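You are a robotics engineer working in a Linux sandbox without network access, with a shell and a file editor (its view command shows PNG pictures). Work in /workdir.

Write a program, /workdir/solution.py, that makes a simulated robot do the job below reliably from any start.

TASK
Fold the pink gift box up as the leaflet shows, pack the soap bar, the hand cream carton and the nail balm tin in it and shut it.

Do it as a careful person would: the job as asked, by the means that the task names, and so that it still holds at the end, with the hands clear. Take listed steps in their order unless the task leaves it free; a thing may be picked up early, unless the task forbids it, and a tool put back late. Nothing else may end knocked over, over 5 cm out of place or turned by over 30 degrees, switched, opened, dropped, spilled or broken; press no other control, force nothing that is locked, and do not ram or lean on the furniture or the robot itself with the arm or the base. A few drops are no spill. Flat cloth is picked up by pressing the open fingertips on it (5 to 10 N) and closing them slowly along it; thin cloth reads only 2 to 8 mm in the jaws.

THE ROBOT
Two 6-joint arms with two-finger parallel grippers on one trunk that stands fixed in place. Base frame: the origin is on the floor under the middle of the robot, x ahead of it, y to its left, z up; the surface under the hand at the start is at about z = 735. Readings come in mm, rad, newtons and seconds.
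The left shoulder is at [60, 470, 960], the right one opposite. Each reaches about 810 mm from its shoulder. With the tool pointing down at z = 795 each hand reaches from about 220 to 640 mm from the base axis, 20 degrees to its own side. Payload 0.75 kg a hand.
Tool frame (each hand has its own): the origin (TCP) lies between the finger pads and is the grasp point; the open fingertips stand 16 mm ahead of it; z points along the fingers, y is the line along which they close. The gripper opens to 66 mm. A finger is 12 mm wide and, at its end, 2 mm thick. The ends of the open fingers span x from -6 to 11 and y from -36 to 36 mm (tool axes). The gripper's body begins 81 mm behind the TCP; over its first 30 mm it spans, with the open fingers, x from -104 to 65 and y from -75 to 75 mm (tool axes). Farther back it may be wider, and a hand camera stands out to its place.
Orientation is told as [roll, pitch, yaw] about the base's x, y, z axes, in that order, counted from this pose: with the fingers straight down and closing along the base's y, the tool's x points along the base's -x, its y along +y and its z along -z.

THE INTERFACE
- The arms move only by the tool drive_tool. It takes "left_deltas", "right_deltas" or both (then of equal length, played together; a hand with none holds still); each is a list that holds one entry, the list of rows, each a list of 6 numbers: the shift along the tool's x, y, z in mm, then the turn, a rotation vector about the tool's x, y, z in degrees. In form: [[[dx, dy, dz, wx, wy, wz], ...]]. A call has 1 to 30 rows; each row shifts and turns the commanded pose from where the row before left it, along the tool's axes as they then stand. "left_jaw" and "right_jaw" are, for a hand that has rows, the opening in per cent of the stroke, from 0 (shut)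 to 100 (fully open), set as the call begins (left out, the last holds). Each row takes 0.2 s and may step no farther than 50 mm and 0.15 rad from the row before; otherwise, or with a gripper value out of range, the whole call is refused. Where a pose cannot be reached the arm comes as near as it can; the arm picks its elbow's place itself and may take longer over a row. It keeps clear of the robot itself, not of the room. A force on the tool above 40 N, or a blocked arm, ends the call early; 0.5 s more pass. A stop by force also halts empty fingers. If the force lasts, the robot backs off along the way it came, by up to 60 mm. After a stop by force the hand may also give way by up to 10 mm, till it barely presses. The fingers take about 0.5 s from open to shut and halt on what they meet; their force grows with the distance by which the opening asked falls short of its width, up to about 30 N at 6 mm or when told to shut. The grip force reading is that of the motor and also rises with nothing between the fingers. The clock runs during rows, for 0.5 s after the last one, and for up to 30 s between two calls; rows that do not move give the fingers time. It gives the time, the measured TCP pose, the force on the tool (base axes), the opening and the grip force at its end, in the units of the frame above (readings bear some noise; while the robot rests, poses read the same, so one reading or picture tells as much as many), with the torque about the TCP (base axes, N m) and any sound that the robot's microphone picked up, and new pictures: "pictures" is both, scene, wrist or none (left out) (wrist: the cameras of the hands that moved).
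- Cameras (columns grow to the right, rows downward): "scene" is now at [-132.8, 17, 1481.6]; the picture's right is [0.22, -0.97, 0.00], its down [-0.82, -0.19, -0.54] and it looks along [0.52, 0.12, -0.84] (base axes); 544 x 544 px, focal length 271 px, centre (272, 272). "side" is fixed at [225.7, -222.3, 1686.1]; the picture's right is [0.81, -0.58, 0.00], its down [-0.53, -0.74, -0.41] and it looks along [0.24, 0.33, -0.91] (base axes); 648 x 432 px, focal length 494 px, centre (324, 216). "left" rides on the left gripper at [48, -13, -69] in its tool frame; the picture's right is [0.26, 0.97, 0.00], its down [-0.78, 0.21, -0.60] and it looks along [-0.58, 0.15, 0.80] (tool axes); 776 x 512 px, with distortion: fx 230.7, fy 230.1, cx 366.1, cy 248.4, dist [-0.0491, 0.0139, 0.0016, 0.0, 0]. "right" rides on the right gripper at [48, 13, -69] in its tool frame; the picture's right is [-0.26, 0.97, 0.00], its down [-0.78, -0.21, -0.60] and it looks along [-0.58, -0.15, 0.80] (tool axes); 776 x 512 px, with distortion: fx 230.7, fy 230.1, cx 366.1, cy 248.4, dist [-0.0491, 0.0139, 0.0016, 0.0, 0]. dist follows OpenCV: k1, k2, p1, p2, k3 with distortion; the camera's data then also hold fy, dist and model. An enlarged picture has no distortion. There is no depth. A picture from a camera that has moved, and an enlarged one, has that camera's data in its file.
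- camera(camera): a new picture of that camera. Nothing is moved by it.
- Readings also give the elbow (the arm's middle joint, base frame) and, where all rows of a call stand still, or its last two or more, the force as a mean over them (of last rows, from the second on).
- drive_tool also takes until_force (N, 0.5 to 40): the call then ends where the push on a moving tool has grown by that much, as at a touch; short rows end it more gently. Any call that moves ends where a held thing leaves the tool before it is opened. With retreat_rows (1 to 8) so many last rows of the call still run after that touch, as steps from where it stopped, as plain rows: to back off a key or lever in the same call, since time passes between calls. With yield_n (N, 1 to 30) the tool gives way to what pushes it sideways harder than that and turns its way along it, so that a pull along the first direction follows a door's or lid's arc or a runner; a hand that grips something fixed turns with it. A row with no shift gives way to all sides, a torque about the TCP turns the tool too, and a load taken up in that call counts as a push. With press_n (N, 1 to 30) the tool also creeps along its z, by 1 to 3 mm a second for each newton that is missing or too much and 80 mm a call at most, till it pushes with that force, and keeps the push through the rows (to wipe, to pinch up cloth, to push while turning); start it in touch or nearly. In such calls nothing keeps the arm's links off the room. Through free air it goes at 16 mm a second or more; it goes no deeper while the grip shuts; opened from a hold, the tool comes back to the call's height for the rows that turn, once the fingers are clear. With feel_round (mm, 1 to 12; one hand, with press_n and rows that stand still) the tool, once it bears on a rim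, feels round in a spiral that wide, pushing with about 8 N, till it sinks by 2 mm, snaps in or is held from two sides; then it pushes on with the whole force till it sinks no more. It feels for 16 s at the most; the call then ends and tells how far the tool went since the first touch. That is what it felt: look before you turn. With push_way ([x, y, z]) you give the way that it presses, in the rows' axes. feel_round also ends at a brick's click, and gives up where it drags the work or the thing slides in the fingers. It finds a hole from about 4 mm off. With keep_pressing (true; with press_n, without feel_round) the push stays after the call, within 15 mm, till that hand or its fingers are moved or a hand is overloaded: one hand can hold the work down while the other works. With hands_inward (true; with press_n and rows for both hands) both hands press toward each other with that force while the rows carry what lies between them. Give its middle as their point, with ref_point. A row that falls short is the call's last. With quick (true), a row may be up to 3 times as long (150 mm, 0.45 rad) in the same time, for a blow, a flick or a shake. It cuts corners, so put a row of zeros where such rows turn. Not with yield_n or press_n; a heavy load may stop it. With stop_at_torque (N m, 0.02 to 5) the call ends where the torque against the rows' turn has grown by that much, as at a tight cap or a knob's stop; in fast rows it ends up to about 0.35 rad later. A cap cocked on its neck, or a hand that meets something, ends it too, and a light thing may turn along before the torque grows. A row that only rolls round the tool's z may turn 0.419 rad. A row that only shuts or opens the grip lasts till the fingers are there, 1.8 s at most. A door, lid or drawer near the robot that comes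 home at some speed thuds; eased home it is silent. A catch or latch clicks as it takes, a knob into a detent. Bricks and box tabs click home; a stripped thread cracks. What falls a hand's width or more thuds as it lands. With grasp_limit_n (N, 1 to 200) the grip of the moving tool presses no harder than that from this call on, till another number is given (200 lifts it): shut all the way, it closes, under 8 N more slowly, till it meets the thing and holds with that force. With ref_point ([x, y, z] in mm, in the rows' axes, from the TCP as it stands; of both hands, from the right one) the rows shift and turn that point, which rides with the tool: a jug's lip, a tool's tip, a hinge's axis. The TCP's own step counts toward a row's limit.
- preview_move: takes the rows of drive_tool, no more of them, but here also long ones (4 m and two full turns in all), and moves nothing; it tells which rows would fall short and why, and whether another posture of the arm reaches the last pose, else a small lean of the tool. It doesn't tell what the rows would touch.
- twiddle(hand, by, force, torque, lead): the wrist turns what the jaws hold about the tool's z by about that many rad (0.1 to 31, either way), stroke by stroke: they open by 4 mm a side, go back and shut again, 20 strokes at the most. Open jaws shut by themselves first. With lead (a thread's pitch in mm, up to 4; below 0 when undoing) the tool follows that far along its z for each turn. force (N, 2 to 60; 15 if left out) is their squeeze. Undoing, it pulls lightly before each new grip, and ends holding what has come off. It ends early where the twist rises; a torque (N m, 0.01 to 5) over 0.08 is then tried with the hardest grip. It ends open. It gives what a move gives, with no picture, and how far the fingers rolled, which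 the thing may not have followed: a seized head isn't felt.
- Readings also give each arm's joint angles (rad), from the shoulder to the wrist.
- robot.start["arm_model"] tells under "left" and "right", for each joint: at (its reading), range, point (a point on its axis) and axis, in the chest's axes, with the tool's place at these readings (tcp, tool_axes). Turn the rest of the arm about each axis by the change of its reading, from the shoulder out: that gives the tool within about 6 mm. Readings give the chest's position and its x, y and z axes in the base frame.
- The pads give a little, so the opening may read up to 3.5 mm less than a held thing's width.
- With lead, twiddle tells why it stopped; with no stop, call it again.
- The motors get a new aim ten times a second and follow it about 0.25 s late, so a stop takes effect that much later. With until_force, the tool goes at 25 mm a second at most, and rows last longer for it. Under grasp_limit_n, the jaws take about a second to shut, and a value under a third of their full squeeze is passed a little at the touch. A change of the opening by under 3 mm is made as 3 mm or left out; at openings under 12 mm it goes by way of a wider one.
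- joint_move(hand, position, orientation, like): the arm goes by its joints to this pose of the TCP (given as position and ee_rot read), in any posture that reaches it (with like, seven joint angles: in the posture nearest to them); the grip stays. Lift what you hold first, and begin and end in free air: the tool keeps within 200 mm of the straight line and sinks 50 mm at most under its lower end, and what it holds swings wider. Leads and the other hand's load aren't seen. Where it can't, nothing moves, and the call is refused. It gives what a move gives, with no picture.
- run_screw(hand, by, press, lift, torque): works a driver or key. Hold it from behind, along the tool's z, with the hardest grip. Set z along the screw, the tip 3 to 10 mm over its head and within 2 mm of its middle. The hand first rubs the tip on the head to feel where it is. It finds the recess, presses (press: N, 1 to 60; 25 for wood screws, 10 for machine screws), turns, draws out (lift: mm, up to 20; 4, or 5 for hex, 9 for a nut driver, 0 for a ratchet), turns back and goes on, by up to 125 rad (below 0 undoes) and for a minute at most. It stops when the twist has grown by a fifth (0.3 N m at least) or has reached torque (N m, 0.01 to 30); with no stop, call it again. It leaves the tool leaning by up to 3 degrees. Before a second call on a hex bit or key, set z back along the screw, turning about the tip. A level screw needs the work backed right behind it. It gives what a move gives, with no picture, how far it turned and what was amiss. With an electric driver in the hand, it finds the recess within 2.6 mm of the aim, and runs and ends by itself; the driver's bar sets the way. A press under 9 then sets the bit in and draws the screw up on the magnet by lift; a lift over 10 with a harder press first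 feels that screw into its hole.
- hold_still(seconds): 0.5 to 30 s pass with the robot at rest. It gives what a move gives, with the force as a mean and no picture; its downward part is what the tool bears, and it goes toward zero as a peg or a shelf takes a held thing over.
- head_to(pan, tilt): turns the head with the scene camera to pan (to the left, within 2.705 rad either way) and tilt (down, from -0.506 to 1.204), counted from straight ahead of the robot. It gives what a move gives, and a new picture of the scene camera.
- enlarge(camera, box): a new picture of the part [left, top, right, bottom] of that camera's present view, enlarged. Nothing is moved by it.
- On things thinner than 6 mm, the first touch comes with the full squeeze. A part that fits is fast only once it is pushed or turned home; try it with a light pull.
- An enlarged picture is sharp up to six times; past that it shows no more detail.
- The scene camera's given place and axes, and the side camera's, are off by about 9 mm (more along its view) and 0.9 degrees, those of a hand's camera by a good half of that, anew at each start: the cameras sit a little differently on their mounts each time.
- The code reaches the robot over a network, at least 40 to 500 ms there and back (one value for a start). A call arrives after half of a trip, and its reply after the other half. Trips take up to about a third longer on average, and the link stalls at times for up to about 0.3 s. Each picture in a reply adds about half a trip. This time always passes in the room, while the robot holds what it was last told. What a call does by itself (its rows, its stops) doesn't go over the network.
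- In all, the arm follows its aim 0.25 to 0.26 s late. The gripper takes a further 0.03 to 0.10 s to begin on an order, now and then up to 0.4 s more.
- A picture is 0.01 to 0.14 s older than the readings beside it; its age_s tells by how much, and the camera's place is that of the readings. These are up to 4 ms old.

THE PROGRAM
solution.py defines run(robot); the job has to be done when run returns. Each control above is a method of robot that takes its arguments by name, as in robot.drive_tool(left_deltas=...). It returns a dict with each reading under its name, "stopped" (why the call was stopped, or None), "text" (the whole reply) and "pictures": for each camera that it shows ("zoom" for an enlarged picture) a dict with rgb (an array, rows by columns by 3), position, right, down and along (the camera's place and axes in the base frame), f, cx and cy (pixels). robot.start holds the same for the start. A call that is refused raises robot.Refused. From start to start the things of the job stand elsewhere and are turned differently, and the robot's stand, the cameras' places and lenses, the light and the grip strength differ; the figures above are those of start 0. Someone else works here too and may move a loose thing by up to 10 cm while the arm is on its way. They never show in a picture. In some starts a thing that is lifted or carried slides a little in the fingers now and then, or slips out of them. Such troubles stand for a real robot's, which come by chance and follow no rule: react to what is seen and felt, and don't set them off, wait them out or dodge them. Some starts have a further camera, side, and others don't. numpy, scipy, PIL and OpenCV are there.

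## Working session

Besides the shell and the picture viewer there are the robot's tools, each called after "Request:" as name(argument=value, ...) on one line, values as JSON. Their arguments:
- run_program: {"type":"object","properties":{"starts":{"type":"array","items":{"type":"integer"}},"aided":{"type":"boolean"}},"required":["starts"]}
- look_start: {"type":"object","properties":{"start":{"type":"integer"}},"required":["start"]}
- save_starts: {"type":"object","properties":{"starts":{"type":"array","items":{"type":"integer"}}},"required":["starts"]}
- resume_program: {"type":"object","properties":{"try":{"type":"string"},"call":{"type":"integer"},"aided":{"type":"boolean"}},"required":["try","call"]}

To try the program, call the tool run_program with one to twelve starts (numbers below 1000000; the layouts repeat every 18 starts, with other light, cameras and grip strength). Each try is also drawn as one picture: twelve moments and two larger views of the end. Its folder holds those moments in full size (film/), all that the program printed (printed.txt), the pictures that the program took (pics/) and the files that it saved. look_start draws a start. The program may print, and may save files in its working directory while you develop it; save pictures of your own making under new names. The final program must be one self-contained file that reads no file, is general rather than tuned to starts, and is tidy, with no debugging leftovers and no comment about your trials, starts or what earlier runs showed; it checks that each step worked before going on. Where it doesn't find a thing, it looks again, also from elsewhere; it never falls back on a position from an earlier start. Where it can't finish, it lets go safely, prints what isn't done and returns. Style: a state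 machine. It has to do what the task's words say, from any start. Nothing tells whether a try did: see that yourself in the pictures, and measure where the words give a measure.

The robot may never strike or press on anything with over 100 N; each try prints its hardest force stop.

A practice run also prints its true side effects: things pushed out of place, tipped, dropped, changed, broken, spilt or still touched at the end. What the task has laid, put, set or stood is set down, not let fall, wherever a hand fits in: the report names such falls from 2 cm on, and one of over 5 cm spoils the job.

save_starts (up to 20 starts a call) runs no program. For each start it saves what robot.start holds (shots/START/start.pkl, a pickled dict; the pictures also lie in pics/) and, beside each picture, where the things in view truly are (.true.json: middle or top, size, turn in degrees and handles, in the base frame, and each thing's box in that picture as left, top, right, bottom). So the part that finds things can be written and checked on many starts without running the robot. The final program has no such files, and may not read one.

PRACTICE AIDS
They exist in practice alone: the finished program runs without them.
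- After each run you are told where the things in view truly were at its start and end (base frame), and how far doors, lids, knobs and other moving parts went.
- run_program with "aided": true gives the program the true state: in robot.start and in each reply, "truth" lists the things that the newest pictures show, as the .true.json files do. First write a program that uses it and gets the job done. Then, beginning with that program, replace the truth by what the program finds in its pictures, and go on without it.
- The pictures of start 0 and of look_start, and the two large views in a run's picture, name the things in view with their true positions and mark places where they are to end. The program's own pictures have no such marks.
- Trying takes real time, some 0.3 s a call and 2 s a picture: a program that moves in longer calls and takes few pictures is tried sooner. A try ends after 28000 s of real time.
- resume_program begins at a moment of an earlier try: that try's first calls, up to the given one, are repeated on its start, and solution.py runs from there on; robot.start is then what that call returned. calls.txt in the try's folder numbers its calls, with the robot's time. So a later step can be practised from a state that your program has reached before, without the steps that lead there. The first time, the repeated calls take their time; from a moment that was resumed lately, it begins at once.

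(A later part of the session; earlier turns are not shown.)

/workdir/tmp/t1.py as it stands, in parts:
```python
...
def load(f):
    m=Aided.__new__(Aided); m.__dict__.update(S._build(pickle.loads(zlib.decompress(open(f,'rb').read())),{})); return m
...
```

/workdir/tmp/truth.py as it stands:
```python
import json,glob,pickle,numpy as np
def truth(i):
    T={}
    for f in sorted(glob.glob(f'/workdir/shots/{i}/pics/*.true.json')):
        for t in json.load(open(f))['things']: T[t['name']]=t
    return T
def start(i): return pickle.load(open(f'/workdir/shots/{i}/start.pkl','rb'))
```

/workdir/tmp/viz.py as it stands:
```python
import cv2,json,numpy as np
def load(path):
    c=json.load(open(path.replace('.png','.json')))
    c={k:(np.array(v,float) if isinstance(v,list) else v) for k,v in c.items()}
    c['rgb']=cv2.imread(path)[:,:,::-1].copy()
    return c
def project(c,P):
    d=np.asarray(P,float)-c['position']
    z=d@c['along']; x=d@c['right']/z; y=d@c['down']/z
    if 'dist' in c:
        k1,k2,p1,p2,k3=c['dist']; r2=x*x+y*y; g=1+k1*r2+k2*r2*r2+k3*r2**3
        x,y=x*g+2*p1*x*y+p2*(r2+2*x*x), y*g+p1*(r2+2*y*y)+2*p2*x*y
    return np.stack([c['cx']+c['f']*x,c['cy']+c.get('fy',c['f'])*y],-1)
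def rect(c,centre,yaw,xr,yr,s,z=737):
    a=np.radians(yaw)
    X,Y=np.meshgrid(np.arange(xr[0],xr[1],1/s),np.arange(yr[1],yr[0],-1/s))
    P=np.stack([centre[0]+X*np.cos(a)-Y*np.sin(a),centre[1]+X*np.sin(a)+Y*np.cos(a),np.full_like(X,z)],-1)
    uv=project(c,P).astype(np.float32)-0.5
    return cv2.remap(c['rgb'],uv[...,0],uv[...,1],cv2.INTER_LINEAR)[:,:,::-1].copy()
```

```bash
cd /workdir && cat src/a_base.py; ls runs/066_start67/pics | head -70; cat tmp/env.py
```

```text
import re
from collections import Counter
from contextlib import suppress
from functools import cached_property, lru_cache
from itertools import islice, product

import cv2
import numpy as np
from scipy.ndimage import gaussian_filter1d, map_coordinates
from scipy.optimize import least_squares
from scipy.spatial import ConvexHull
from scipy.spatial.distance import cdist
from scipy.spatial.transform import Rotation

TABLE = 735.0
SIDES = ("left", "right")
UP = np.array([0.0, 0.0, 1.0])
TOOL_DOWN = np.diag([-1.0, 1.0, -1.0])


class Trouble(Exception):
    """A step could not be done."""


def vec(*values):
    return np.array(values, float)


def unit(v):
    return np.asarray(v, float) / np.linalg.norm(v, axis=-1, keepdims=True)


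def cross(a, b):
    return vec(a[1] * b[2] - a[2] * b[1], a[2] * b[0] - a[0] * b[2], a[0] * b[1] - a[1] * b[0])


def rot(w):
    return cv2.Rodrigues(np.array(w, float))[0]


def rotvec(R):
    s = 0.5 * vec(R[2, 1] - R[1, 2], R[0, 2] - R[2, 0], R[1, 0] - R[0, 1])
    sine, cosine = np.linalg.norm(s), 0.5 * (np.trace(R) - 1)
    if cosine < -0.9:
        return Rotation.from_matrix(R).as_rotvec()
    return s if sine < 1e-9 else s / sine * np.arctan2(sine, cosine)


def turn(axis, degrees):
    return rot(unit(axis) * np.radians(degrees))


def sind(degrees):
    return np.sin(np.radians(degrees))


def cosd(degrees):
    return np.cos(np.radians(degrees))


def tand(degrees):
    return np.tan(np.radians(degrees))


def axes_of(z, y):
    """Tool axes with the fingers along z that close as nearly as can be along y."""
    z = unit(z)
    y = unit(y - z * (y @ z))
    return np.c_[cross(y, z), y, z]


def pointing(azimuth, lean=90):
    """The direction that leans from straight down toward an azimuth."""
    return vec(cosd(azimuth) * sind(lean), sind(azimuth) * sind(lean), -cosd(lean))


def bearing_of(v):
    return np.degrees(np.arctan2(v[1], v[0]))


class Pose:
    """A rigid placement: position p in mm and rotation R."""

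    def __init__(self, p=(0, 0, 0), R=None):
        self.p = np.array(p, float)
        self.R = np.eye(3) if R is None else np.array(R, float)

    def __matmul__(self, other):
        return Pose(self.p + self.R @ other.p, self.R @ other.R)

    def __call__(self, points):
        return np.asarray(points, float) @ self.R.T + self.p

    def inv(self):
        return Pose(-self.R.T @ self.p, self.R.T)

    def shifted(self, shift):
        return Pose(self.p + shift, self.R)

    def nudged(self, twist):
        return Pose(self.p + twist[:3], rot(twist[3:]) @ self.R)

    def twist_to(self, other):
        return np.r_[other.p - self.p, rotvec(other.R @ self.R.T)]


def pivot(point, axis, degrees):
    """The turn about an axis through a point."""
    R = turn(axis, degrees)
    return Pose(point - R @ point, R)


class View:
    """A picture with its lens, its place (axes: right, down, along) and the colour that grey has in it."""

    def __init__(self, picture, pose=None, grey=1.0):
        self.rgb, self.grey = picture["rgb"], grey
        self.size = self.rgb.shape[1::-1]
        self.focal = vec(picture["f"], picture.get("fy", picture["f"]))
        self.centre = vec(picture["cx"], picture["cy"])
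        self.dist = picture.get("dist")
        axes = np.c_[picture["right"], picture["down"], picture["along"]]
        self.pose = pose or Pose(picture["position"], Rotation.from_matrix(axes).as_matrix())
        self.smooth = cv2.GaussianBlur(self.rgb.astype(np.float32), (0, 0), 0.8)
        self.light = self.smooth.mean(2)
        self.pink = self.tint(vec(1, -2, 1) / 3)

    def tint(self, weights):
        """A difference of the colour channels, apart from brightness."""
        return self.smooth @ np.float32(weights) / (self.light + 10)

    def project(self, points, pose=None):
        pose = pose or self.pose
        local = (np.asarray(points, float) - pose.p) @ pose.R
        xy = local[..., :2] / np.maximum(local[..., 2:], 1.0)
        if self.dist is not None:
            k1, k2, p1, p2, _ = self.dist
            x, y = xy[..., 0], xy[..., 1]
            r2 = x * x + y * y
            gain = 1 + k1 * r2 + k2 * r2 * r2
            xy = np.stack([x * gain + 2 * p1 * x * y + p2 * (r2 + 2 * x * x),
                           y * gain + 2 * p2 * x * y + p1 * (r2 + 2 * y * y)], -1)
        return xy * self.focal + self.centre

    def shows(self, points, pose=None, margin=2):
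        pose = pose or self.pose
        local = (np.asarray(points, float) - pose.p) @ pose.R
        uv = self.project(points, pose)
        ahead = np.linalg.norm(local, axis=-1) < 2.6 * local[..., 2]
        return ahead & (uv > margin).all(-1) & (uv < np.array(self.size) - margin).all(-1)

    def window(self, point, reach, pose):
        """The part of the picture that shows `reach` mm round a point."""
        size = np.array(self.size)
        half = size / size[1] * np.clip(reach * self.focal[0] / max(1, (point - pose.p) @ pose.R[:, 2]), 40, size[1] / 2)
        middle = np.clip(self.project(point, pose), half, size - half)
        return np.r_[middle - half, middle + half]

    @staticmethod
    def sample(image, uv):
        return map_coordinates(image, [uv[..., 1] - 0.5, uv[..., 0] - 0.5], order=1, mode="nearest")
000_left.json
000_left.png
000_right.json
000_right.png
000_scene.json
000_scene.png
000_side.json
000_side.png
004_scene.json
004_scene.png
005_zoom.json
005_zoom.png
008_zoom.json
008_zoom.png
009_zoom.json
009_zoom.png
012_zoom.json
012_zoom.png
013_zoom.json
013_zoom.png
016_zoom.json
016_zoom.png
017_zoom.json
017_zoom.png
020_zoom.json
020_zoom.png
021_zoom.json
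021_zoom.png
024_zoom.json
024_zoom.png
025_zoom.json
025_zoom.png
027_zoom.json
027_zoom.png
029_zoom.json
029_zoom.png
034_zoom.json
034_zoom.png
035_zoom.json
035_zoom.png
037_zoom.json
037_zoom.png
039_zoom.json
039_zoom.png
042_zoom.json
042_zoom.png
043_zoom.json
043_zoom.png
046_zoom.json
046_zoom.png
047_zoom.json
047_zoom.png
049_zoom.json
049_zoom.png
050_zoom.json
050_zoom.png
053_zoom.json
053_zoom.png
054_zoom.json
054_zoom.png
057_scene.json
057_scene.png
058_zoom.json
058_zoom.png
061_zoom.json
061_zoom.png
062_zoom.json
062_zoom.png
064_zoom.json
064_zoom.png
import sys,glob; sys.path.insert(0,'/workdir/tmp')
from truth import *
from viz import load,rect
for f in sorted(glob.glob('/workdir/src/[a-z]_*.py')): exec(compile(open(f).read(),f,'exec'))
np.set_printoptions(suppress=True,linewidth=200,precision=1)
POSES=np.load('/workdir/tmp/poses.npy')
def tpose(i): p=POSES[i%18]; return box_pose(p[0],p[1],np.degrees(p[2]))
def xyy(p): return np.r_[p.p[:2],np.degrees(np.arctan2(p.R[1,0],p.R[0,0]))]
def tile(ims,cols,path='/workdir/tmp/a.png'):
    ims=list(ims); ims+=[ims[0]*0]*(-len(ims)%cols)
    cv2.imwrite(path,np.vstack([np.hstack(ims[i:i+cols]) for i in range(0,len(ims),cols)]))
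def kept(f):
    d=pickle.load(open(f,'rb')); R=d['R']
    v=View(dict(rgb=cv2.imdecode(d['png'],1),f=d['focal'][0],fy=d['focal'][1],cx=d['centre'][0],cy=d['centre'][1],dist=d['dist'],right=R[:,0],down=R[:,1],along=R[:,2],position=d['p'])); return v,d['extra']
def draw_layout(l,polys=(),tag=''):
    b=l['brink']; im=np.where(b[...,None]>0,255,(120,170,220)).astype(np.uint8)[::-1,::-1]; im=cv2.resize(im,None,fx=1.2,fy=1.2,interpolation=0).copy()
    def px(P): P=np.asarray(P); return np.c_[(800-P[:,1])*0.3,(1000-P[:,0])*0.3].astype(np.int32)
    def poly(P,c): cv2.polylines(im,[px(P)],True,c,1)
    poly([(190,-700),(190,700)],(0,0,0)); poly(box_pose(*l['box'])(np.c_[OUTLINE,0*OUTLINE[:,0]]),(0,0,255))
    poly(box_pose(*l['easel'])([(-210,0,0),(210,0,0),(210,193,0),(-210,193,0)]),(90,90,90))
    for g in make_gifts()+[Tray()]: poly(box_pose(*l['things'][g.name])(g.corners[:20]),(0,140,0))
    for P,c in polys: poly(P,c)
    for y in (-200,0,200,400): cv2.circle(im,tuple(px([(190,y)])[0]),2+2*(y==0),(0,0,0),-1)
    im=im[60:275,45:375].copy(); cv2.putText(im,str(tag),(300,15),0,0.5,(255,0,0),1); im[0]=im[:,0]=0; return im
```

```bash
cd /workdir && cat src/g_scene.py src/l_find.py
```

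```text
# ---------------------------------------------------------------- things on the table

CELL = 4.0
GRID = np.stack(np.meshgrid(np.arange(-100, 1000, CELL), np.arange(-750, 800, CELL), indexing="ij"), -1)


def from_above(view, image, height=0.0):
    """An image laid out on the table's grid, and where the view shows the table unhidden by the robot."""
    points = np.dstack([GRID, np.full(GRID.shape[:2], TABLE + height)])
    uv = (view.project(points) - 0.5).astype(np.float32)
    light = cv2.remap(view.light, uv, None, cv2.INTER_LINEAR)
    share = min(1, (DECK - TABLE) / (view.pose.p[2] - TABLE))
    seen = view.shows(points) & (GRID[..., 0] + share * (view.pose.p[0] - GRID[..., 0]) > DECK_FRONT)
    seen &= cv2.erode(light, np.ones((3, 3))) > 0.33 * np.percentile(view.light, 75)
    return cv2.remap(image, uv, None, cv2.INTER_LINEAR), seen


def match_shape(votes, polygon, yaws, border):
    """The pose at which a polygon holds most of the votes and its border fewest, with a score up to 1."""
    size = 2 * int((np.linalg.norm(polygon, axis=1).max() + border) / CELL) + 3
    best = (None, -np.inf)
    for yaw in yaws:
        inside = np.zeros((size, size), np.uint8)
        corners = (polygon @ turn(UP, yaw)[:2, :2].T / CELL + size // 2)[:, ::-1]
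        cv2.fillPoly(inside, [np.round(corners * 16).astype(np.int32)], 1, shift=4)
        around = cv2.dilate(inside, np.ones((2 * int(border / CELL) + 1,) * 2)) - inside
        shape = inside - around * min(1.0, inside.sum() / around.sum())
        score = cv2.filter2D(np.float32(votes), -1, np.float32(shape / np.abs(shape).sum()), borderType=cv2.BORDER_CONSTANT)
        if score.max() > best[1]:
            best = (box_pose(*GRID[np.unravel_index(score.argmax(), score.shape)], yaw), score.max())
    return best


def find_blank(view):
    """The flat blank's rough pose, and how well its shape stands out in pink."""
    pink, seen = from_above(view, view.pink)
    if seen.sum() < 3000:
        return None, 0.0
    low, high = np.percentile(pink[seen], 25), np.sort(pink[seen])[-int(30000 / CELL ** 2)]
    votes = np.clip(2 * (pink - low) / max(0.02, high - low) - 1, -1, 1) * seen
    return match_shape(votes, OUTLINE, range(-180, 180, 2), 24)


def find_grey(view):
    """The colour that the grey table has in a view; all else on and round it is redder."""
    colours, seen = from_above(view, (view.smooth + 1) / (view.light[..., None] + 1))
    colours = np.vstack([colours[seen & (np.linalg.norm(GRID - (400, 80), axis=-1) < 380)], np.ones((3, 3))])
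    return np.median(colours[np.argsort(colours[:, 0])[:len(colours) // 3]], axis=0)


TRAY_FLOOR = 4.0
# How freely a fit may shift a thing along its own x, y and z, and turn it about them (by the way at 30 mm).
LYING, HELD = vec(20, 20, 0, 0, 0, 20), vec(20, 1, 0.2, 0, 0.6, 0.3)


class Thing:
    """A block with rounded upright edges, known by its tints. Each has weights, a low and a high level."""

    def __init__(self, name, size, radius, tints):
        self.name, self.tints = name, tints
        self.stances = [(size, radius), ((size[0], size[2], size[1]), min(radius, 3))]
        self.stand(0)
        self.pose, self.seat, self.seen, self.fallen = None, None, False, False

    def stand(self, stance):
        """Lays it flat (0) or on its side (1)."""
        size, radius = self.stances[stance]
        self.stance, self.size, self.round = stance, vec(*size), 2 * radius == size[0]
        bearings = np.array([quarter + step for quarter in range(0, 360, 90) for step in (1, 23, 45, 67, 89)])
        rays = np.c_[cosd(bearings), sind(bearings)]
        self.outline = np.sign(rays) * (self.size[:2] / 2 - radius) + radius * rays
        self.corners = np.array([(*corner, z) for z in (0, size[2]) for corner in self.outline])

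    def solid(self):
        return Solid(self.pose(self.corners))

    def distance(self, one, other):
        """How far its outline at one pose is from that at another."""
        return cdist(one(self.corners)[:, :2], other(self.corners)[:, :2]).min(1).max()

    @staticmethod
    def tint(view, weights):
        return view.tint(vec(*weights) / view.grey)

    def shade(self, view, distance):
        """The picture as +1 where it has all of this thing's tints, lettering filled in, and -1 elsewhere."""
        shades = [2 * (self.tint(view, weights) - low) / (high - low) - 1 for weights, low, high in self.tints]
        letters = np.ones((2 * int(3 * view.focal[0] / distance) + 1,) * 2)
        return cv2.morphologyEx(np.float32(np.clip(np.min(shades, 0), -1, 1)), cv2.MORPH_CLOSE, letters)

    def search(self, view, allowed):
        """The likeliest pose on the table, and its score."""
        votes, seen = from_above(view, self.shade(view, view.pose.p[2] - TABLE), 2 + self.size[2] / 2)
        yaws = [0] if self.round else range(0, 180, 6)
        return match_shape(np.where(allowed, votes * seen, -1), self.outline, yaws, 12)

    def fit(self, view, start, freedom=LYING, carton=None):
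        """Moves a pose until the outline lies on the picture's edges; also gives how well edges and tint agree, up to 1.

        Blur and glare make a thing look larger or smaller, so the outline may swell all round."""
        distance = np.linalg.norm(start.p - view.pose.p)
        shade, scale = self.shade(view, distance), view.focal[0] / distance
        middle, x = self.size[2] / 2 * UP, np.zeros(7)

        def moved(x):
            return start @ tool_pose(middle + x[:3] * freedom[:3], rot(x[3:6] * freedom[3:] / 30), middle)

        def visible(points):
            return view.shows(points) & (carton.unhidden(points + 2 * UP, view.pose.p) if carton else True)
        for reach in (10, 6, 3, 3):
            uv = view.project(moved(x)(self.corners))
            hull = ConvexHull(uv).vertices
            hull = np.r_[hull, hull[0]]
            sides = np.diff(uv[hull], axis=0)
            way = np.r_[0, np.cumsum(np.linalg.norm(sides, axis=1))]
            marks = (np.arange(80) + 0.5) / 80 * way[-1]
            points = np.stack([np.interp(marks, way, axis) for axis in self.corners[hull].T], 1)
            normals = unit(sides)[np.searchsorted(way, marks) - 1, ::-1] * (1, -1) * scale
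            offsets = np.arange(-reach - 1.5, reach + 1.6, 0.5)
            uv = view.project(moved(x)(points))
            lines = uv[:, None] + offsets[:, None] * normals[:, None]
            falling = -5 * gaussian_filter1d(view.sample(shade, lines), 2, order=1)
            lit = view.sample(view.light, lines) > 60
            drop, shift = steepest(falling[:, 3:-3] * lit[:, 6:], offsets[3:-3])
            beside = moved(x)(points) + 2 / scale * normals @ view.pose.R[:, :2].T
            in_sight = visible(beside)
            seen = (drop > 0.5) & in_sight

            def misfit(x):
                across = ((view.project(moved(x)(points)) - uv) * normals).sum(1) / scale ** 2 - shift
                return np.r_[across[seen] + 2.5 * np.tanh(x[6]), x]
            fit = least_squares(misfit, x, loss="soft_l1" if reach > 3 else "cauchy", f_scale=0.7)
            x = fit.x
        within = moved(x)(np.vstack([middle + share * (points - middle) for share in (0.55, 0.7, 0.85)]))
        within = view.project(within[visible(within)])
        filled = view.sample(shade, within[view.sample(view.light, within) > 60]) > -0.5
        edged = (np.abs(fit.fun[:-7]) < 1.5).sum() / max(36, in_sight.sum())
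        return moved(x), edged * min(1, filled.sum() / max(30, 0.7 * len(filled)))


class Gift(Thing):
    """A thing to pack. Its slot tells how far from the box's middle it is to lie, and its turn."""

    def __init__(self, name, size, radius, tints, slot):
        super().__init__(name, size, radius, tints)
        self.slot = slot


class Tray(Thing):
    def __init__(self):
        super().__init__("tray", (180, 200, 9), 10, [((0.15, 0.85, -1), 0.012, 0.062)])

    @staticmethod
    def tint(view, weights):
        """The tray is so pale that its tint is counted from the table's."""
        tint = view.tint(vec(*weights) / view.grey)
        colour = np.maximum(view.pink / 0.02, tint / 0.2)
        return tint - np.percentile(tint[colour <= max(1, np.percentile(colour, 15))], 30)


def make_gifts():
    """The gifts in the order of packing."""
    return [Gift("hand cream carton", (90, 28, 20), 0.5, [((-0.2, -1, 1.2), -0.03, 0.15), ((0.5, -1, 0.5), 0.02, 0.16)], (10, 90)),
            Gift("soap bar", (62, 40, 20), 3, [((-0.7, 1, -0.3), 0.0, 0.11)], (40, 0)),
            Gift("nail balm tin", (40, 40, 18), 20, [((0.2, 1, -1.2), 0.07, 0.23), ((1, -0.3, -0.7), 0.22, 0.46)], (50, 0))]


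# The leaflet's drawings on its leaning sheet: across from the middle, up from the lower edge, width and height.
DRAWINGS = np.array([(-99, 51, 97, 75), (101, 47, 51, 71), (-146, 142, 86, 52), (-52, 139, 60, 62), (46, 137, 59, 73),
                     (150, 141, 87, 68), (-148, 220, 87, 44), (-48, 229, 82, 38), (49, 229, 80, 37), (154, 228, 86, 40)])
SHEET = np.array([(1, 0, 0), (0, sind(27), cosd(27))])
EASEL = np.array([(x, y, z) for x in (-210, 210) for y, z in ((0, 0), (135, 265), (193, 0))], float)


def find_easel(view):
    """The pose of the leaflet's lower edge, from the pattern of its pink drawings, and a score up to 1."""
    rays = np.c_[cosd(np.arange(0, 360, 60)), sind(np.arange(0, 360, 60))]
    inner, outer = ((DRAWINGS[:, None, :2] + rays * (DRAWINGS[:, None, 2:] * share + margin)).reshape(-1, 2) @ SHEET
                    for share, margin in ((0.28, 0), (0.5, 9)))
    lit = view.light > 0.4 * np.percentile(view.light, 75)
    votes = np.clip((view.pink - np.median(view.pink[lit])) / 0.04, 0, 1) * lit
    best = (vec(700, 200, -60), -np.inf)
    for spread, counts in (((300, 620, 90), (41, 83, 31)), ((20, 20, 6), (11, 11, 9))):
        xs, ys, yaws = (np.linspace(at - wide, at + wide, count) for at, wide, count in zip(best[0], spread, counts))
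        places = np.array([(x, y, TABLE) for x in xs for y in ys])
        for yaw in yaws:
            points = places[:, None] + np.vstack([inner, outer]) @ turn(UP, yaw).T
            samples = view.sample(votes, view.project(points)) * view.shows(points)
            scores = samples[:, :len(inner)].mean(1) - samples[:, len(inner):].mean(1)
            if scores.max() > best[1]:
                best = (vec(*places[scores.argmax(), :2], yaw), scores.max())
    return box_pose(*best[0]), best[1]


def find_brink(view):
    """For each cell of the grid, how far it is from where the brown floor shows beyond the table's edge, or may be."""
    brown, seen = from_above(view, view.tint((0.5, 0.5, -1)))
    floor = cv2.morphologyEx(np.uint8((brown > 0.33) & seen), cv2.MORPH_OPEN, np.ones((15, 15)))
    beyond = ~view.shows(np.dstack([np.maximum(GRID, (DECK_FRONT + 130, -np.inf)), np.full(seen.shape, TABLE)]))
    floor = np.uint8(cv2.dilate(floor, np.ones((15, 15))) & (brown > 0.33) & seen | beyond)
    return cv2.distanceTransform(1 - floor, cv2.DIST_L2, 3) * CELL


def on_grid(values, points):
    cells = np.round((points[..., :2] - GRID[0, 0]) / CELL).astype(int)
    return values[tuple(np.moveaxis(np.clip(cells, 0, np.array(values.shape) - 1), -1, 0))]


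class Finder(Watcher):
    """Keeps track of the tray and the gifts."""

    def __init__(self, robot):
        super().__init__(robot)
        self.tray, self.gifts, self.brink = Tray(), make_gifts(), None

    def is_in_box(self, pose):
        return (np.abs(self.carton.pose.inv()(pose.p)[:2]) < (HALF_X, HALF_Y)).all()

    def grounded(self, thing, pose):
        """The pose with its foot on what lies under it."""
        tray = self.tray.pose if thing is not self.tray else None
        on_tray = tray and (np.abs(tray.inv()(pose.p)) < self.tray.size / 2)[:2].all()
        foot = TRAY_FLOOR if on_tray else CARD * self.is_in_box(pose)
        return box_pose(*pose.p[:2], bearing_of(pose.R[:, 0])).shifted(foot * UP)

    def measure(self, thing, view, guess):
        """Fits a thing near a guess and tells whether it is there. One that may have fallen may lie on its side."""
        def fit(stance, yaw):
            thing.stand(stance)
            start = self.grounded(thing, guess @ Pose(R=turn(UP, yaw)))
            pose, share = thing.fit(view, start, carton=self.carton)
            return share - 0.1 * (stance != before), stance, pose
        before = thing.stance
        fits = [fit(0, 0)]
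        if fits[0][0] < 0.7 and (thing.fallen or before):
            fits += [fit(1, yaw) for yaw in range(0, 180, 30 if thing.round else 180)]
        share, stance, pose = max(fits, key=lambda found: found[0])
        self.measured(thing, view, guess, fits)
        thing.seen = share > 0.25
        thing.stand(stance if thing.seen else before)
        if thing.seen:
            self.record(thing, guess if thing.seat and share < 0.6 else pose)  # the walls may hide too much of it to tell
        return thing.seen

    def record(self, thing, pose):
        """A thing in the box goes where the box goes; any other is in the way."""
        thing.pose, thing.seat = pose, self.carton.pose.inv() @ pose if self.is_in_box(pose) else None
        self.fixtures[thing.name] = thing.solid()
        if thing.seat:
            del self.fixtures[thing.name]

    def search(self, thing, view):
        """Where on the table a view shows a thing, or None."""
        clear = self.fixtures["easel"].distances(np.dstack([GRID, np.full(GRID.shape[:2], TABLE + 10)])) > 10
        pose, score = thing.search(view, clear & (self.brink > 16) & (GRID[..., 0] < 800))
        self.say("search", thing.name, xyy(pose), "%.2f" % score)
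        return pose if score > 0.2 else None

    def find_things(self):
        """Looks over the table, and takes a close look at what has moved or lies in the box."""
        box, tray = self.carton.pose.p, self.tray.pose.p if self.tray.pose else vec(560, -300, TABLE)
        wide = self.zoom((box + tray) / 2, np.linalg.norm(box - tray) / 2 + 260)
        for thing in [self.tray] + self.gifts:
            known, found = self.carton.pose @ thing.seat if thing.seat else thing.pose, self.search(thing, wide)
            if thing.seen and found and not thing.seat and thing.distance(known, found) < 14:
                continue
            thing.seen = any(self.measure(thing, self.zoom(guess.p, thing.size[0]), guess)
                             for guess in ((known, found) if thing.seat else (found, known)) if guess)

    def seek(self, gift):
        """Looks for a gift with the hand cameras: where it was, in the box, and along the platform that hides the near table."""
        for point in [pose.p for pose in (gift.pose or self.tray.pose, self.carton.pose) if pose] \
                + [vec(330, y, TABLE) for y in (-250, 0, 250)]:
            for arm in sorted(self.arms.values(), key=lambda arm: -arm.sign * point[1]):
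                if self.visit(arm, point + 150 * UP, 0, 0, 0):
                    found = self.search(gift, self.glance(arm))
                    found = found and self.measure(gift, self.peer(arm, found.p, 75), found)
                    self.park(arm)
                    if found:
                        return
                    break
        raise Trouble(f"the {gift.name} is nowhere to be seen")

    def grip_offset(self, arm, gift, held):
        """How far from its middle a gift is gripped, along its length; `held` is its planned pose in the tool frame."""
        tool = arm.true_pose()
        view = self.peer(arm, tool(TIP), gift.size[0] / 2 + 20)
        pose, share = gift.fit(view, tool @ held, HELD)
        self.measured(gift, view, tool @ held, [(share, 0, pose)])
        return np.clip(pose.inv()(tool(TIP))[0], -14, 14) if share > 0.25 else 0.0
```

```bash
cd /workdir && python3 -c "
import cv2,numpy as np,glob,json
ims=[]
for n in (34,35,37,39,42,43,46,47,49,50,53,54):
    im=cv2.imread(f'runs/066_start67/pics/{n:03d}_zoom.png'); j=json.load(open(f'runs/066_start67/pics/{n:03d}_zoom.json'))
    print(n,im.shape,im.mean((0,1)).round(),(im>=254).mean((0,1)).round(2), round(j['f']),round(j['cx']),round(j['cy']))
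    ims.append(cv2.resize(im,(300,198),interpolation=cv2.INTER_AREA))
for f in ('000_right','000_left','008_zoom','009_zoom'):
    im=cv2.imread(f'runs/066_start67/pics/{f}.png'); print(f,im.mean((0,1)).round(),(im>=254).mean((0,1)).round(2)); ims.append(cv2.resize(im,(300,198),interpolation=cv2.INTER_AREA))
cv2.imwrite('tmp/a.png',np.vstack([np.hstack(ims[i:i+4]) for i in range(0,16,4)]))
"
```

```text
34 (513, 776, 3) [229. 234. 240.] [0.61 0.63 0.8 ] 407 671 462
35 (513, 776, 3) [122. 126. 145.] [0.03 0.04 0.32] 407 41 461
37 (513, 776, 3) [234. 236. 244.] [0.38 0.35 0.84] 407 671 462
39 (513, 776, 3) [177. 181. 193.] [0.26 0.23 0.57] 407 41 461
42 (513, 776, 3) [211. 214. 240.] [0.21 0.22 0.72] 407 671 462
43 (513, 776, 3) [159. 165. 183.] [0.08 0.1  0.37] 407 41 461
46 (513, 776, 3) [217. 227. 235.] [0.65 0.71 0.77] 407 671 462
47 (513, 776, 3) [188. 192. 205.] [0.42 0.4  0.64] 407 41 461
49 (513, 776, 3) [225. 233. 239.] [0.55 0.59 0.79] 407 671 462
50 (513, 776, 3) [140. 144. 175.] [0.01 0.01 0.45] 407 41 461
53 (513, 776, 3) [214. 214. 242.] [0.01 0.04 0.79] 407 671 462
54 (513, 776, 3) [152. 158. 172.] [0.27 0.31 0.42] 407 41 461
000_right [155. 177. 191.] [0.31 0.36 0.52]
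000_left [153. 158. 160.] [0.04 0.03 0.  ]
008_zoom [148. 159. 179.] [0. 0. 0.]
009_zoom [174. 178. 191.] [0. 0. 0.]
```

View /workdir/tmp/a.png

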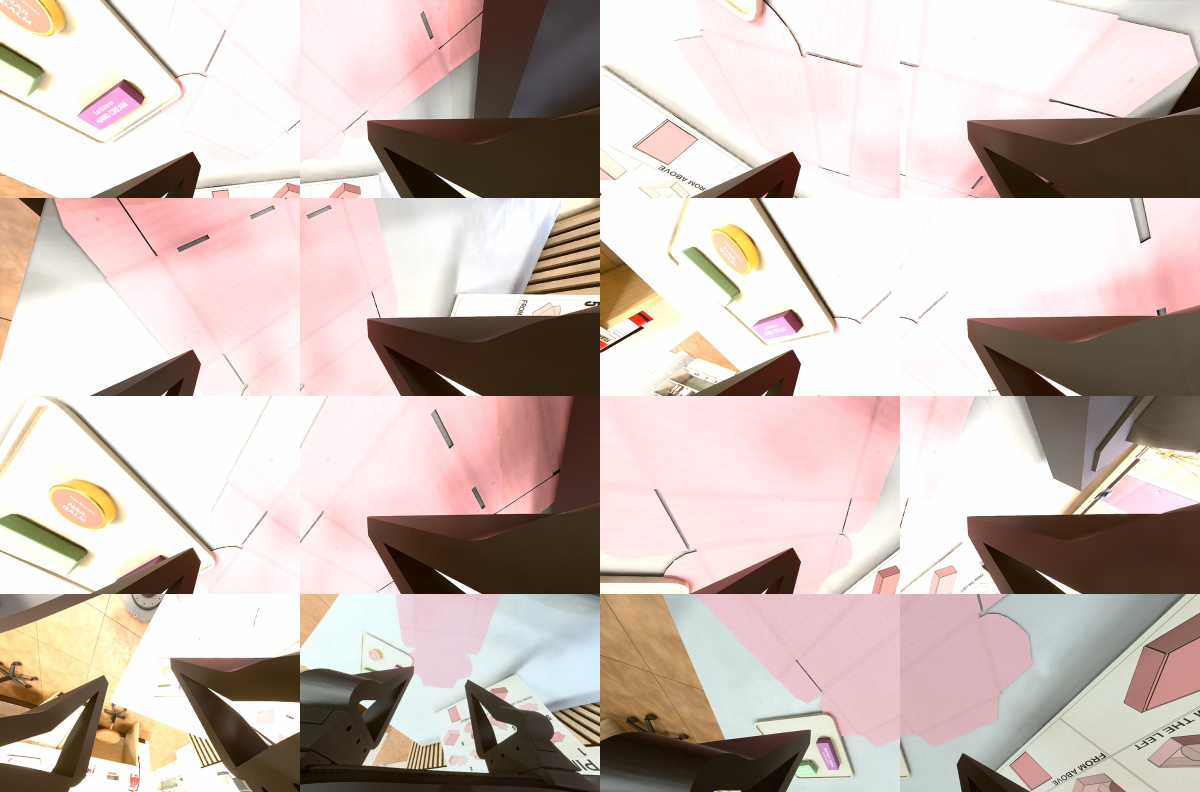

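```bash
cd /workdir && sed -n 30,50p runs/066_start67/calls.txt | cut -c1-160; cat > solution.py <<'EOF'
import numpy as np, cv2
def run(robot):
    ims=[]
    def shot(tag,box):
        p=robot.enlarge(camera='right',box=list(box))['pictures']['zoom'] if box else robot.camera(camera='right')['pictures']['right']
        rgb=p['rgb']; vals=[]
        for d in ((-0.25,-0.6),(0.05,-0.8),(-0.75,-0.55)):
            u,v=int(p['cx']+p['f']*d[0]),int(p['cy']+p['f']*d[1])
            vals.append(rgb[v-2:v+3,u-2:u+3].mean((0,1)).round().astype(int).tolist() if 2<u<rgb.shape[1]-3 and 2<v<rgb.shape[0]-3 else None)
        print(tag,box,rgb.mean().round(),(rgb>=254).mean().round(2),vals)
        ims.append(cv2.resize(rgb[...,::-1],(300,198),interpolation=cv2.INTER_AREA))
    for b in (None,(0,0,420,277),(0,0,420,277),(150,0,450,198),(280,40,400,119),(290,90,340,123),(280,0,776,100),(0,0,776,200)): shot('open',b)
    robot.drive_tool(right_deltas=[[[0]*6]*3],right_jaw=0)
    for b in (None,(0,0,420,277),(150,0,450,198),(280,40,400,119)): shot('shut',b)
    cv2.imwrite('expo.png',np.vstack([np.hstack(ims[i:i+4]) for i in range(0,12,4)]))
EOF
```

```text
30 72.2 s drive_tool
31 72.3 s enlarge
32 72.7 s enlarge
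33 78.1 s drive_tool
34 78.3 s enlarge
35 78.6 s enlarge
36 82.0 s drive_tool
37 82.2 s enlarge
38 82.5 s enlarge
39 86.0 s drive_tool
40 86.2 s enlarge
41 86.5 s enlarge
42 93.8 s drive_tool
43 95.4 s head_to
44 95.7 s enlarge
45 102.9 s drive_tool
46 103.1 s enlarge
47 103.4 s enlarge
48 108.2 s drive_tool
49 108.4 s enlarge
50 108.7 s enlarge
```

Request:
resume_program(try="066_start67", call=34)

```text
start 67: the program ran to its end; ended at 84 s after 13 calls; force stops 0; side effects: none; picture: runs/067_start67/film.png
truly, at the start (base frame, mm): pink gift box middle [274.0, 149.0, 736.0], turned -81.0 degrees; soap bar middle [547.0, -81.0, 750.0], turned 82.0 degrees; pink gift box inside top [275.0, 149.0, 737.0], turned -81.0 degrees; hand cream carton middle [526.0, 16.0, 751.0], turned 164.0 degrees; nail balm tin middle [460.0, -58.0, 749.0], turned 76.0 degrees; pink gift box back wall middle [359.0, 163.0, 736.0], turned to -0.0 degrees (shut 90.0, open 0.0); pink gift box lid middle [440.0, 177.0, 736.0], turned to 0.0 degrees (shut 90.0, open 0.0); pink gift box left back ear middle [340.0, 273.0, 736.0], turned to -0.0 degrees (shut 90.0, open 0.0); pink gift box left lid wing middle [426.0, 278.0, 736.0], turned to -0.0 degrees (shut 90.0, open 0.0); pink gift box right back ear middle [376.0, 53.0, 736.0], turned to -0.0 degrees (shut 90.0, open 0.0); pink gift box right lid wing middle [460.0, 77.0, 736.0], turned to -0.1 degrees (shut 90.0, open 0.0); pink gift box lid flap middle [516.0, 189.0, 736.0], turned to 0.0 degrees (shut 90.0, open 0.0); pink gift box left side middle [256.0, 260.0, 736.0], turned to -0.0 degrees (shut 90.0, open 0.0); pink gift box right side middle [293.0, 38.0, 736.0], turned to 0.0 degrees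 (shut 90.0, open 0.0); pink gift box front wall middle [190.0, 135.0, 736.0], turned to 0.0 degrees (shut 90.0, open 0.0); pink gift box left front ear middle [171.0, 245.0, 736.0], turned to 0.0 degrees (shut 90.0, open 0.0)
truly, at the end (base frame, mm): pink gift box middle [274.0, 149.0, 736.0], turned -81.0 degrees; soap bar middle [547.0, -81.0, 750.0], turned 82.0 degrees; pink gift box inside top [275.0, 149.0, 737.0], turned -81.0 degrees; hand cream carton middle [526.0, 16.0, 751.0], turned 164.0 degrees; nail balm tin middle [460.0, -58.0, 749.0], turned 76.0 degrees; pink gift box right side middle [293.0, 38.0, 736.0], turned to 0.0 degrees (shut 90.0, open 0.0); pink gift box right back ear middle [376.0, 53.0, 736.0], turned to -0.0 degrees (shut 90.0, open 0.0); pink gift box back wall middle [359.0, 163.0, 736.0], turned to -0.0 degrees (shut 90.0, open 0.0); pink gift box right front ear middle [207.0, 25.0, 736.0], turned to 0.0 degrees (shut 90.0, open 0.0); pink gift box right lid wing middle [460.0, 77.0, 736.0], turned to -0.1 degrees (shut 90.0, open 0.0); pink gift box front wall middle [190.0, 135.0, 736.0], turned to 0.0 degrees (shut 90.0, open 0.0); pink gift box lid middle [440.0, 177.0, 736.0], turned to 0.0 degrees (shut 90.0, open 0.0); gift goods tray middle [513.0, -34.0, 741.0], turned 76.0 degrees; pink gift box left side middle [256.0, 260.0, 736.0], turned to -0.0 degrees (shut 90.0, open 0.0); pink gift box left back ear middle [340.0, 273.0, 736.0], turned to -0.0 degrees (shut 90.0, open 0.0); pink gift box lid flap middle [516.0, 189.0, 736.0], turned to 0.0 degrees (shut 90.0, open 0.0)
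truly, parts that move: pink gift box back wall turns from 90 (shut) to 0 (open) degrees: -0 at the start, -0 to -0 on the way, -0 at the end; pink gift box lid turns from 90 (shut) to 0 (open) degrees: 0 at the start, 0 to 0 on the way, 0 at the end; pink gift box left back ear turns from 90 (shut) to 0 (open) degrees: -0 at the start, -0 to -0 on the way, -0 at the end; pink gift box left lid wing turns from 90 (shut) to 0 (open) degrees: -0 at the start, -0 to -0 on the way, -0 at the end; pink gift box right back ear turns from 90 (shut) to 0 (open) degrees: -0 at the start, -0 to -0 on the way, -0 at the end; pink gift box right lid wing turns from 90 (shut) to 0 (open) degrees: -0.1 at the start, -0.1 to -0.1 on the way, -0.1 at the end; pink gift box lid flap turns from 90 (shut) to 0 (open) degrees: 0 at the start, 0 to 0 on the way, 0 at the end; pink gift box left side turns from 90 (shut) to 0 (open) degrees: -0 at the start, -0 to -0 on the way, -0 at the end
open None 194.0 0.52 [[255, 255, 255], [255, 254, 254], [247, 247, 234]]
open (0, 0, 420, 277) 218.0 0.48 [[246, 242, 231], [255, 243, 246], [248, 240, 213]]
open (0, 0, 420, 277) 214.0 0.39 [[236, 233, 222], [255, 235, 237], [245, 237, 205]]
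open (150, 0, 450, 198) 235.0 0.72 [[254, 254, 245], [255, 255, 255], [254, 250, 227]]
open (280, 40, 400, 119) 242.0 0.48 [[249, 246, 235], [255, 248, 250], None]
open (290, 90, 340, 123) 200.0 0.03 [[225, 222, 212], None, None]
open (280, 0, 776, 100) 197.0 0.35 [[254, 251, 239], [255, 252, 254], None]
open (0, 0, 776, 200) 169.0 0.23 [[230, 226, 215], [254, 228, 230], [238, 230, 198]]
shut None 159.0 0.39 [[255, 255, 255], [255, 255, 255], [225, 224, 191]]
shut (0, 0, 420, 277) 209.0 0.57 [[254, 251, 240], [254, 254, 254], [233, 216, 181]]
shut (150, 0, 450, 198) 233.0 0.51 [[248, 245, 233], [255, 249, 251], [237, 219, 181]]
shut (280, 40, 400, 119) 242.0 0.49 [[247, 243, 232], [255, 250, 252], None]
```

```bash
cd /workdir && grep -E "^\[|TROUBLE" runs/066_start67/out.txt | tr '\n' ' '; cat > tmp/x1.py <<'EOF'
import cv2,numpy as np,glob,json
rows={}
for f in sorted(glob.glob('runs/066_start67/pics/*_zoom.json')):
    j=json.load(open(f))
    if abs(j['f']-407)>1.5: continue
    key=(tuple((np.array(j['position'])/40).round()),round(j['cx']/100))
    im=cv2.imread(f[:-4]+'png'); p=np.array(j['position'])
    k=next((k for k in rows if np.linalg.norm(np.array(k[:3])-p)<25 and k[3]==key[1]),(*p,key[1]))
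    rows.setdefault(k,[]).append((round(im.mean()),round((im>=254).mean(),2),f[-13:-10],im))
ims=[]
for k,v in rows.items():
    print(np.round(k),[(a,float(b),c) for a,b,c,_ in v]); im=min(v,key=lambda x:x[0])[3]
    ims.append(cv2.resize(np.uint8(np.clip((im.astype(float)-170)*3,0,255)),(300,198),interpolation=cv2.INTER_AREA))
ims+=[ims[0]*0]*(-len(ims)%4)
cv2.imwrite('tmp/a.png',np.vstack([np.hstack(ims[i:i+4]) for i in range(0,min(16,len(ims)),4)]))
EOF
python3 tmp/x1.py
```

```text
[157, 157] [105, 105] [151, 151] [129, 129] [96, 96] [126, 126] [23, 42] [22, 23] [47, 35] [7, 7] [10, 7] [84, 41] TROUBLE 42 the cameras don't agree on the blank [158, 158] [108, 108] [150, 150] [130, 130] [93, 93] [126, 126] [80, 56] [19, 13] [44, 34] [16, 13] [0, 0] [76, 82] TROUBLE 82 the cameras don't agree on the blank [157, 157] [83, 107] [151, 151] [130, 130] [96, 96] [122, 122] [42, 31] [8, 2] [40, 14] [14, 26] [32, 32] [13, 60] TROUBLE 122 the cameras don't agree on the blank [158, 158] [110, 110] [151, 151] [131, 131] [97, 97] [125, 125] [46, 30] [14, 0] [17, 17] [12, 14] [8, 5] [36, 29] TROUBLE 162 the cameras don't agree on the blank [157, 157] [106, 106] [151, 151] [133, 133] [101, 101] [121, 121] [33, 16] [41, 5] [17, 9] [15, 9] [32, 7] [31, 21] TROUBLE 202 the cameras don't agree on the blank [340. 211. 991.   7.] [(162, 0.0, '008'), (165, 0.0, '061'), (149, 0.0, '109'), (168, 0.0, '154'), (147, 0.0, '198')]
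[340. 211. 991.   0.] [(181, 0.0, '009'), (200, 0.0, '062'), (192, 0.0, '110'), (190, 0.0, '155'), (183, 0.0, '199')]
[334. 231. 909.   7.] [(159, 0.0, '012'), (158, 0.0, '064'), (162, 0.0, '113'), (153, 0.0, '157'), (166, 0.0, '201')]
[334. 231. 909.   0.] [(179, 0.0, '013'), (194, 0.0, '066'), (183, 0.0, '114'), (201, 0.0, '158'), (187, 0.0, '202')]
[299. 122. 903.   7.] [(157, 0.0, '016'), (178, 0.01, '069'), (164, 0.0, '116'), (173, 0.0, '161'), (180, 0.01, '205')]
[299. 122. 903.   0.] [(181, 0.0, '017'), (174, 0.0, '070'), (179, 0.0, '117'), (178, 0.0, '162'), (185, 0.0, '206')]
[296. 259. 915.   7.] [(119, 0.0, '020'), (118, 0.0, '073'), (123, 0.0, '120'), (115, 0.0, '164'), (123, 0.0, '208')]
[296. 259. 915.   0.] [(189, 0.0, '021'), (187, 0.0, '074'), (210, 0.0, '121'), (181, 0.0, '165'), (179, 0.0, '209')]
[368. 181. 913.   7.] [(177, 0.0, '024'), (168, 0.0, '076'), (170, 0.0, '123'), (166, 0.0, '167'), (159, 0.0, '211')]
[368. 181. 913.   0.] [(181, 0.0, '025'), (180, 0.0, '077'), (178, 0.0, '124'), (200, 0.02, '168'), (189, 0.0, '212')]
[288.  86. 905.   7.] [(147, 0.0, '027'), (145, 0.0, '080'), (151, 0.0, '126'), (160, 0.0, '171'), (153, 0.0, '214')]
[288.  86. 905.   0.] [(188, 0.0, '029'), (191, 0.0, '081'), (197, 0.0, '127'), (190, 0.0, '172'), (196, 0.0, '215')]
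[290.  25. 980.   7.] [(234, 0.68, '034'), (229, 0.49, '085'), (237, 0.77, '131'), (232, 0.54, '175'), (234, 0.69, '219')]
[290.  25. 980.   0.] [(131, 0.13, '035'), (137, 0.26, '086'), (129, 0.13, '132'), (131, 0.13, '176'), (134, 0.16, '220')]
[322.   3. 898.   7.] [(238, 0.52, '037'), (237, 0.5, '134'), (237, 0.52, '178'), (236, 0.49, '222')]
[322.   3. 898.   0.] [(184, 0.36, '039'), (182, 0.28, '135'), (183, 0.36, '180'), (177, 0.19, '223')]
[294.  35. 945.   7.] [(222, 0.38, '042'), (213, 0.32, '138'), (218, 0.37, '182'), (216, 0.34, '225')]
[294.  35. 945.   0.] [(169, 0.18, '043'), (178, 0.36, '139'), (181, 0.43, '183'), (181, 0.43, '226')]
[260.  19. 905.   7.] [(227, 0.71, '046'), (227, 0.67, '095'), (223, 0.57, '141'), (223, 0.56, '185'), (224, 0.63, '229')]
[260.  19. 905.   0.] [(195, 0.49, '047'), (194, 0.38, '096'), (194, 0.45, '142'), (191, 0.34, '186'), (194, 0.48, '230')]
[302.  -1. 913.   7.] [(232, 0.64, '049'), (233, 0.72, '099'), (228, 0.51, '144'), (230, 0.58, '189'), (228, 0.53, '232')]
[302.  -1. 913.   0.] [(153, 0.16, '050'), (154, 0.25, '100'), (158, 0.25, '145'), (158, 0.23, '190'), (156, 0.18, '233')]
[247.  84. 908.   7.] [(224, 0.28, '053'), (229, 0.31, '102'), (239, 0.7, '148'), (232, 0.32, '192'), (241, 0.75, '235')]
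[247.  84. 908.   0.] [(161, 0.34, '054'), (142, 0.25, '103'), (159, 0.32, '149'), (157, 0.3, '193'), (151, 0.24, '236')]
[323.  36. 909.   7.] [(235, 0.45, '088')]
[323.  36. 909.   0.] [(180, 0.2, '089')]
[289.  65. 942.   7.] [(231, 0.47, '092')]
[289.  65. 942.   0.] [(175, 0.27, '093')]
```

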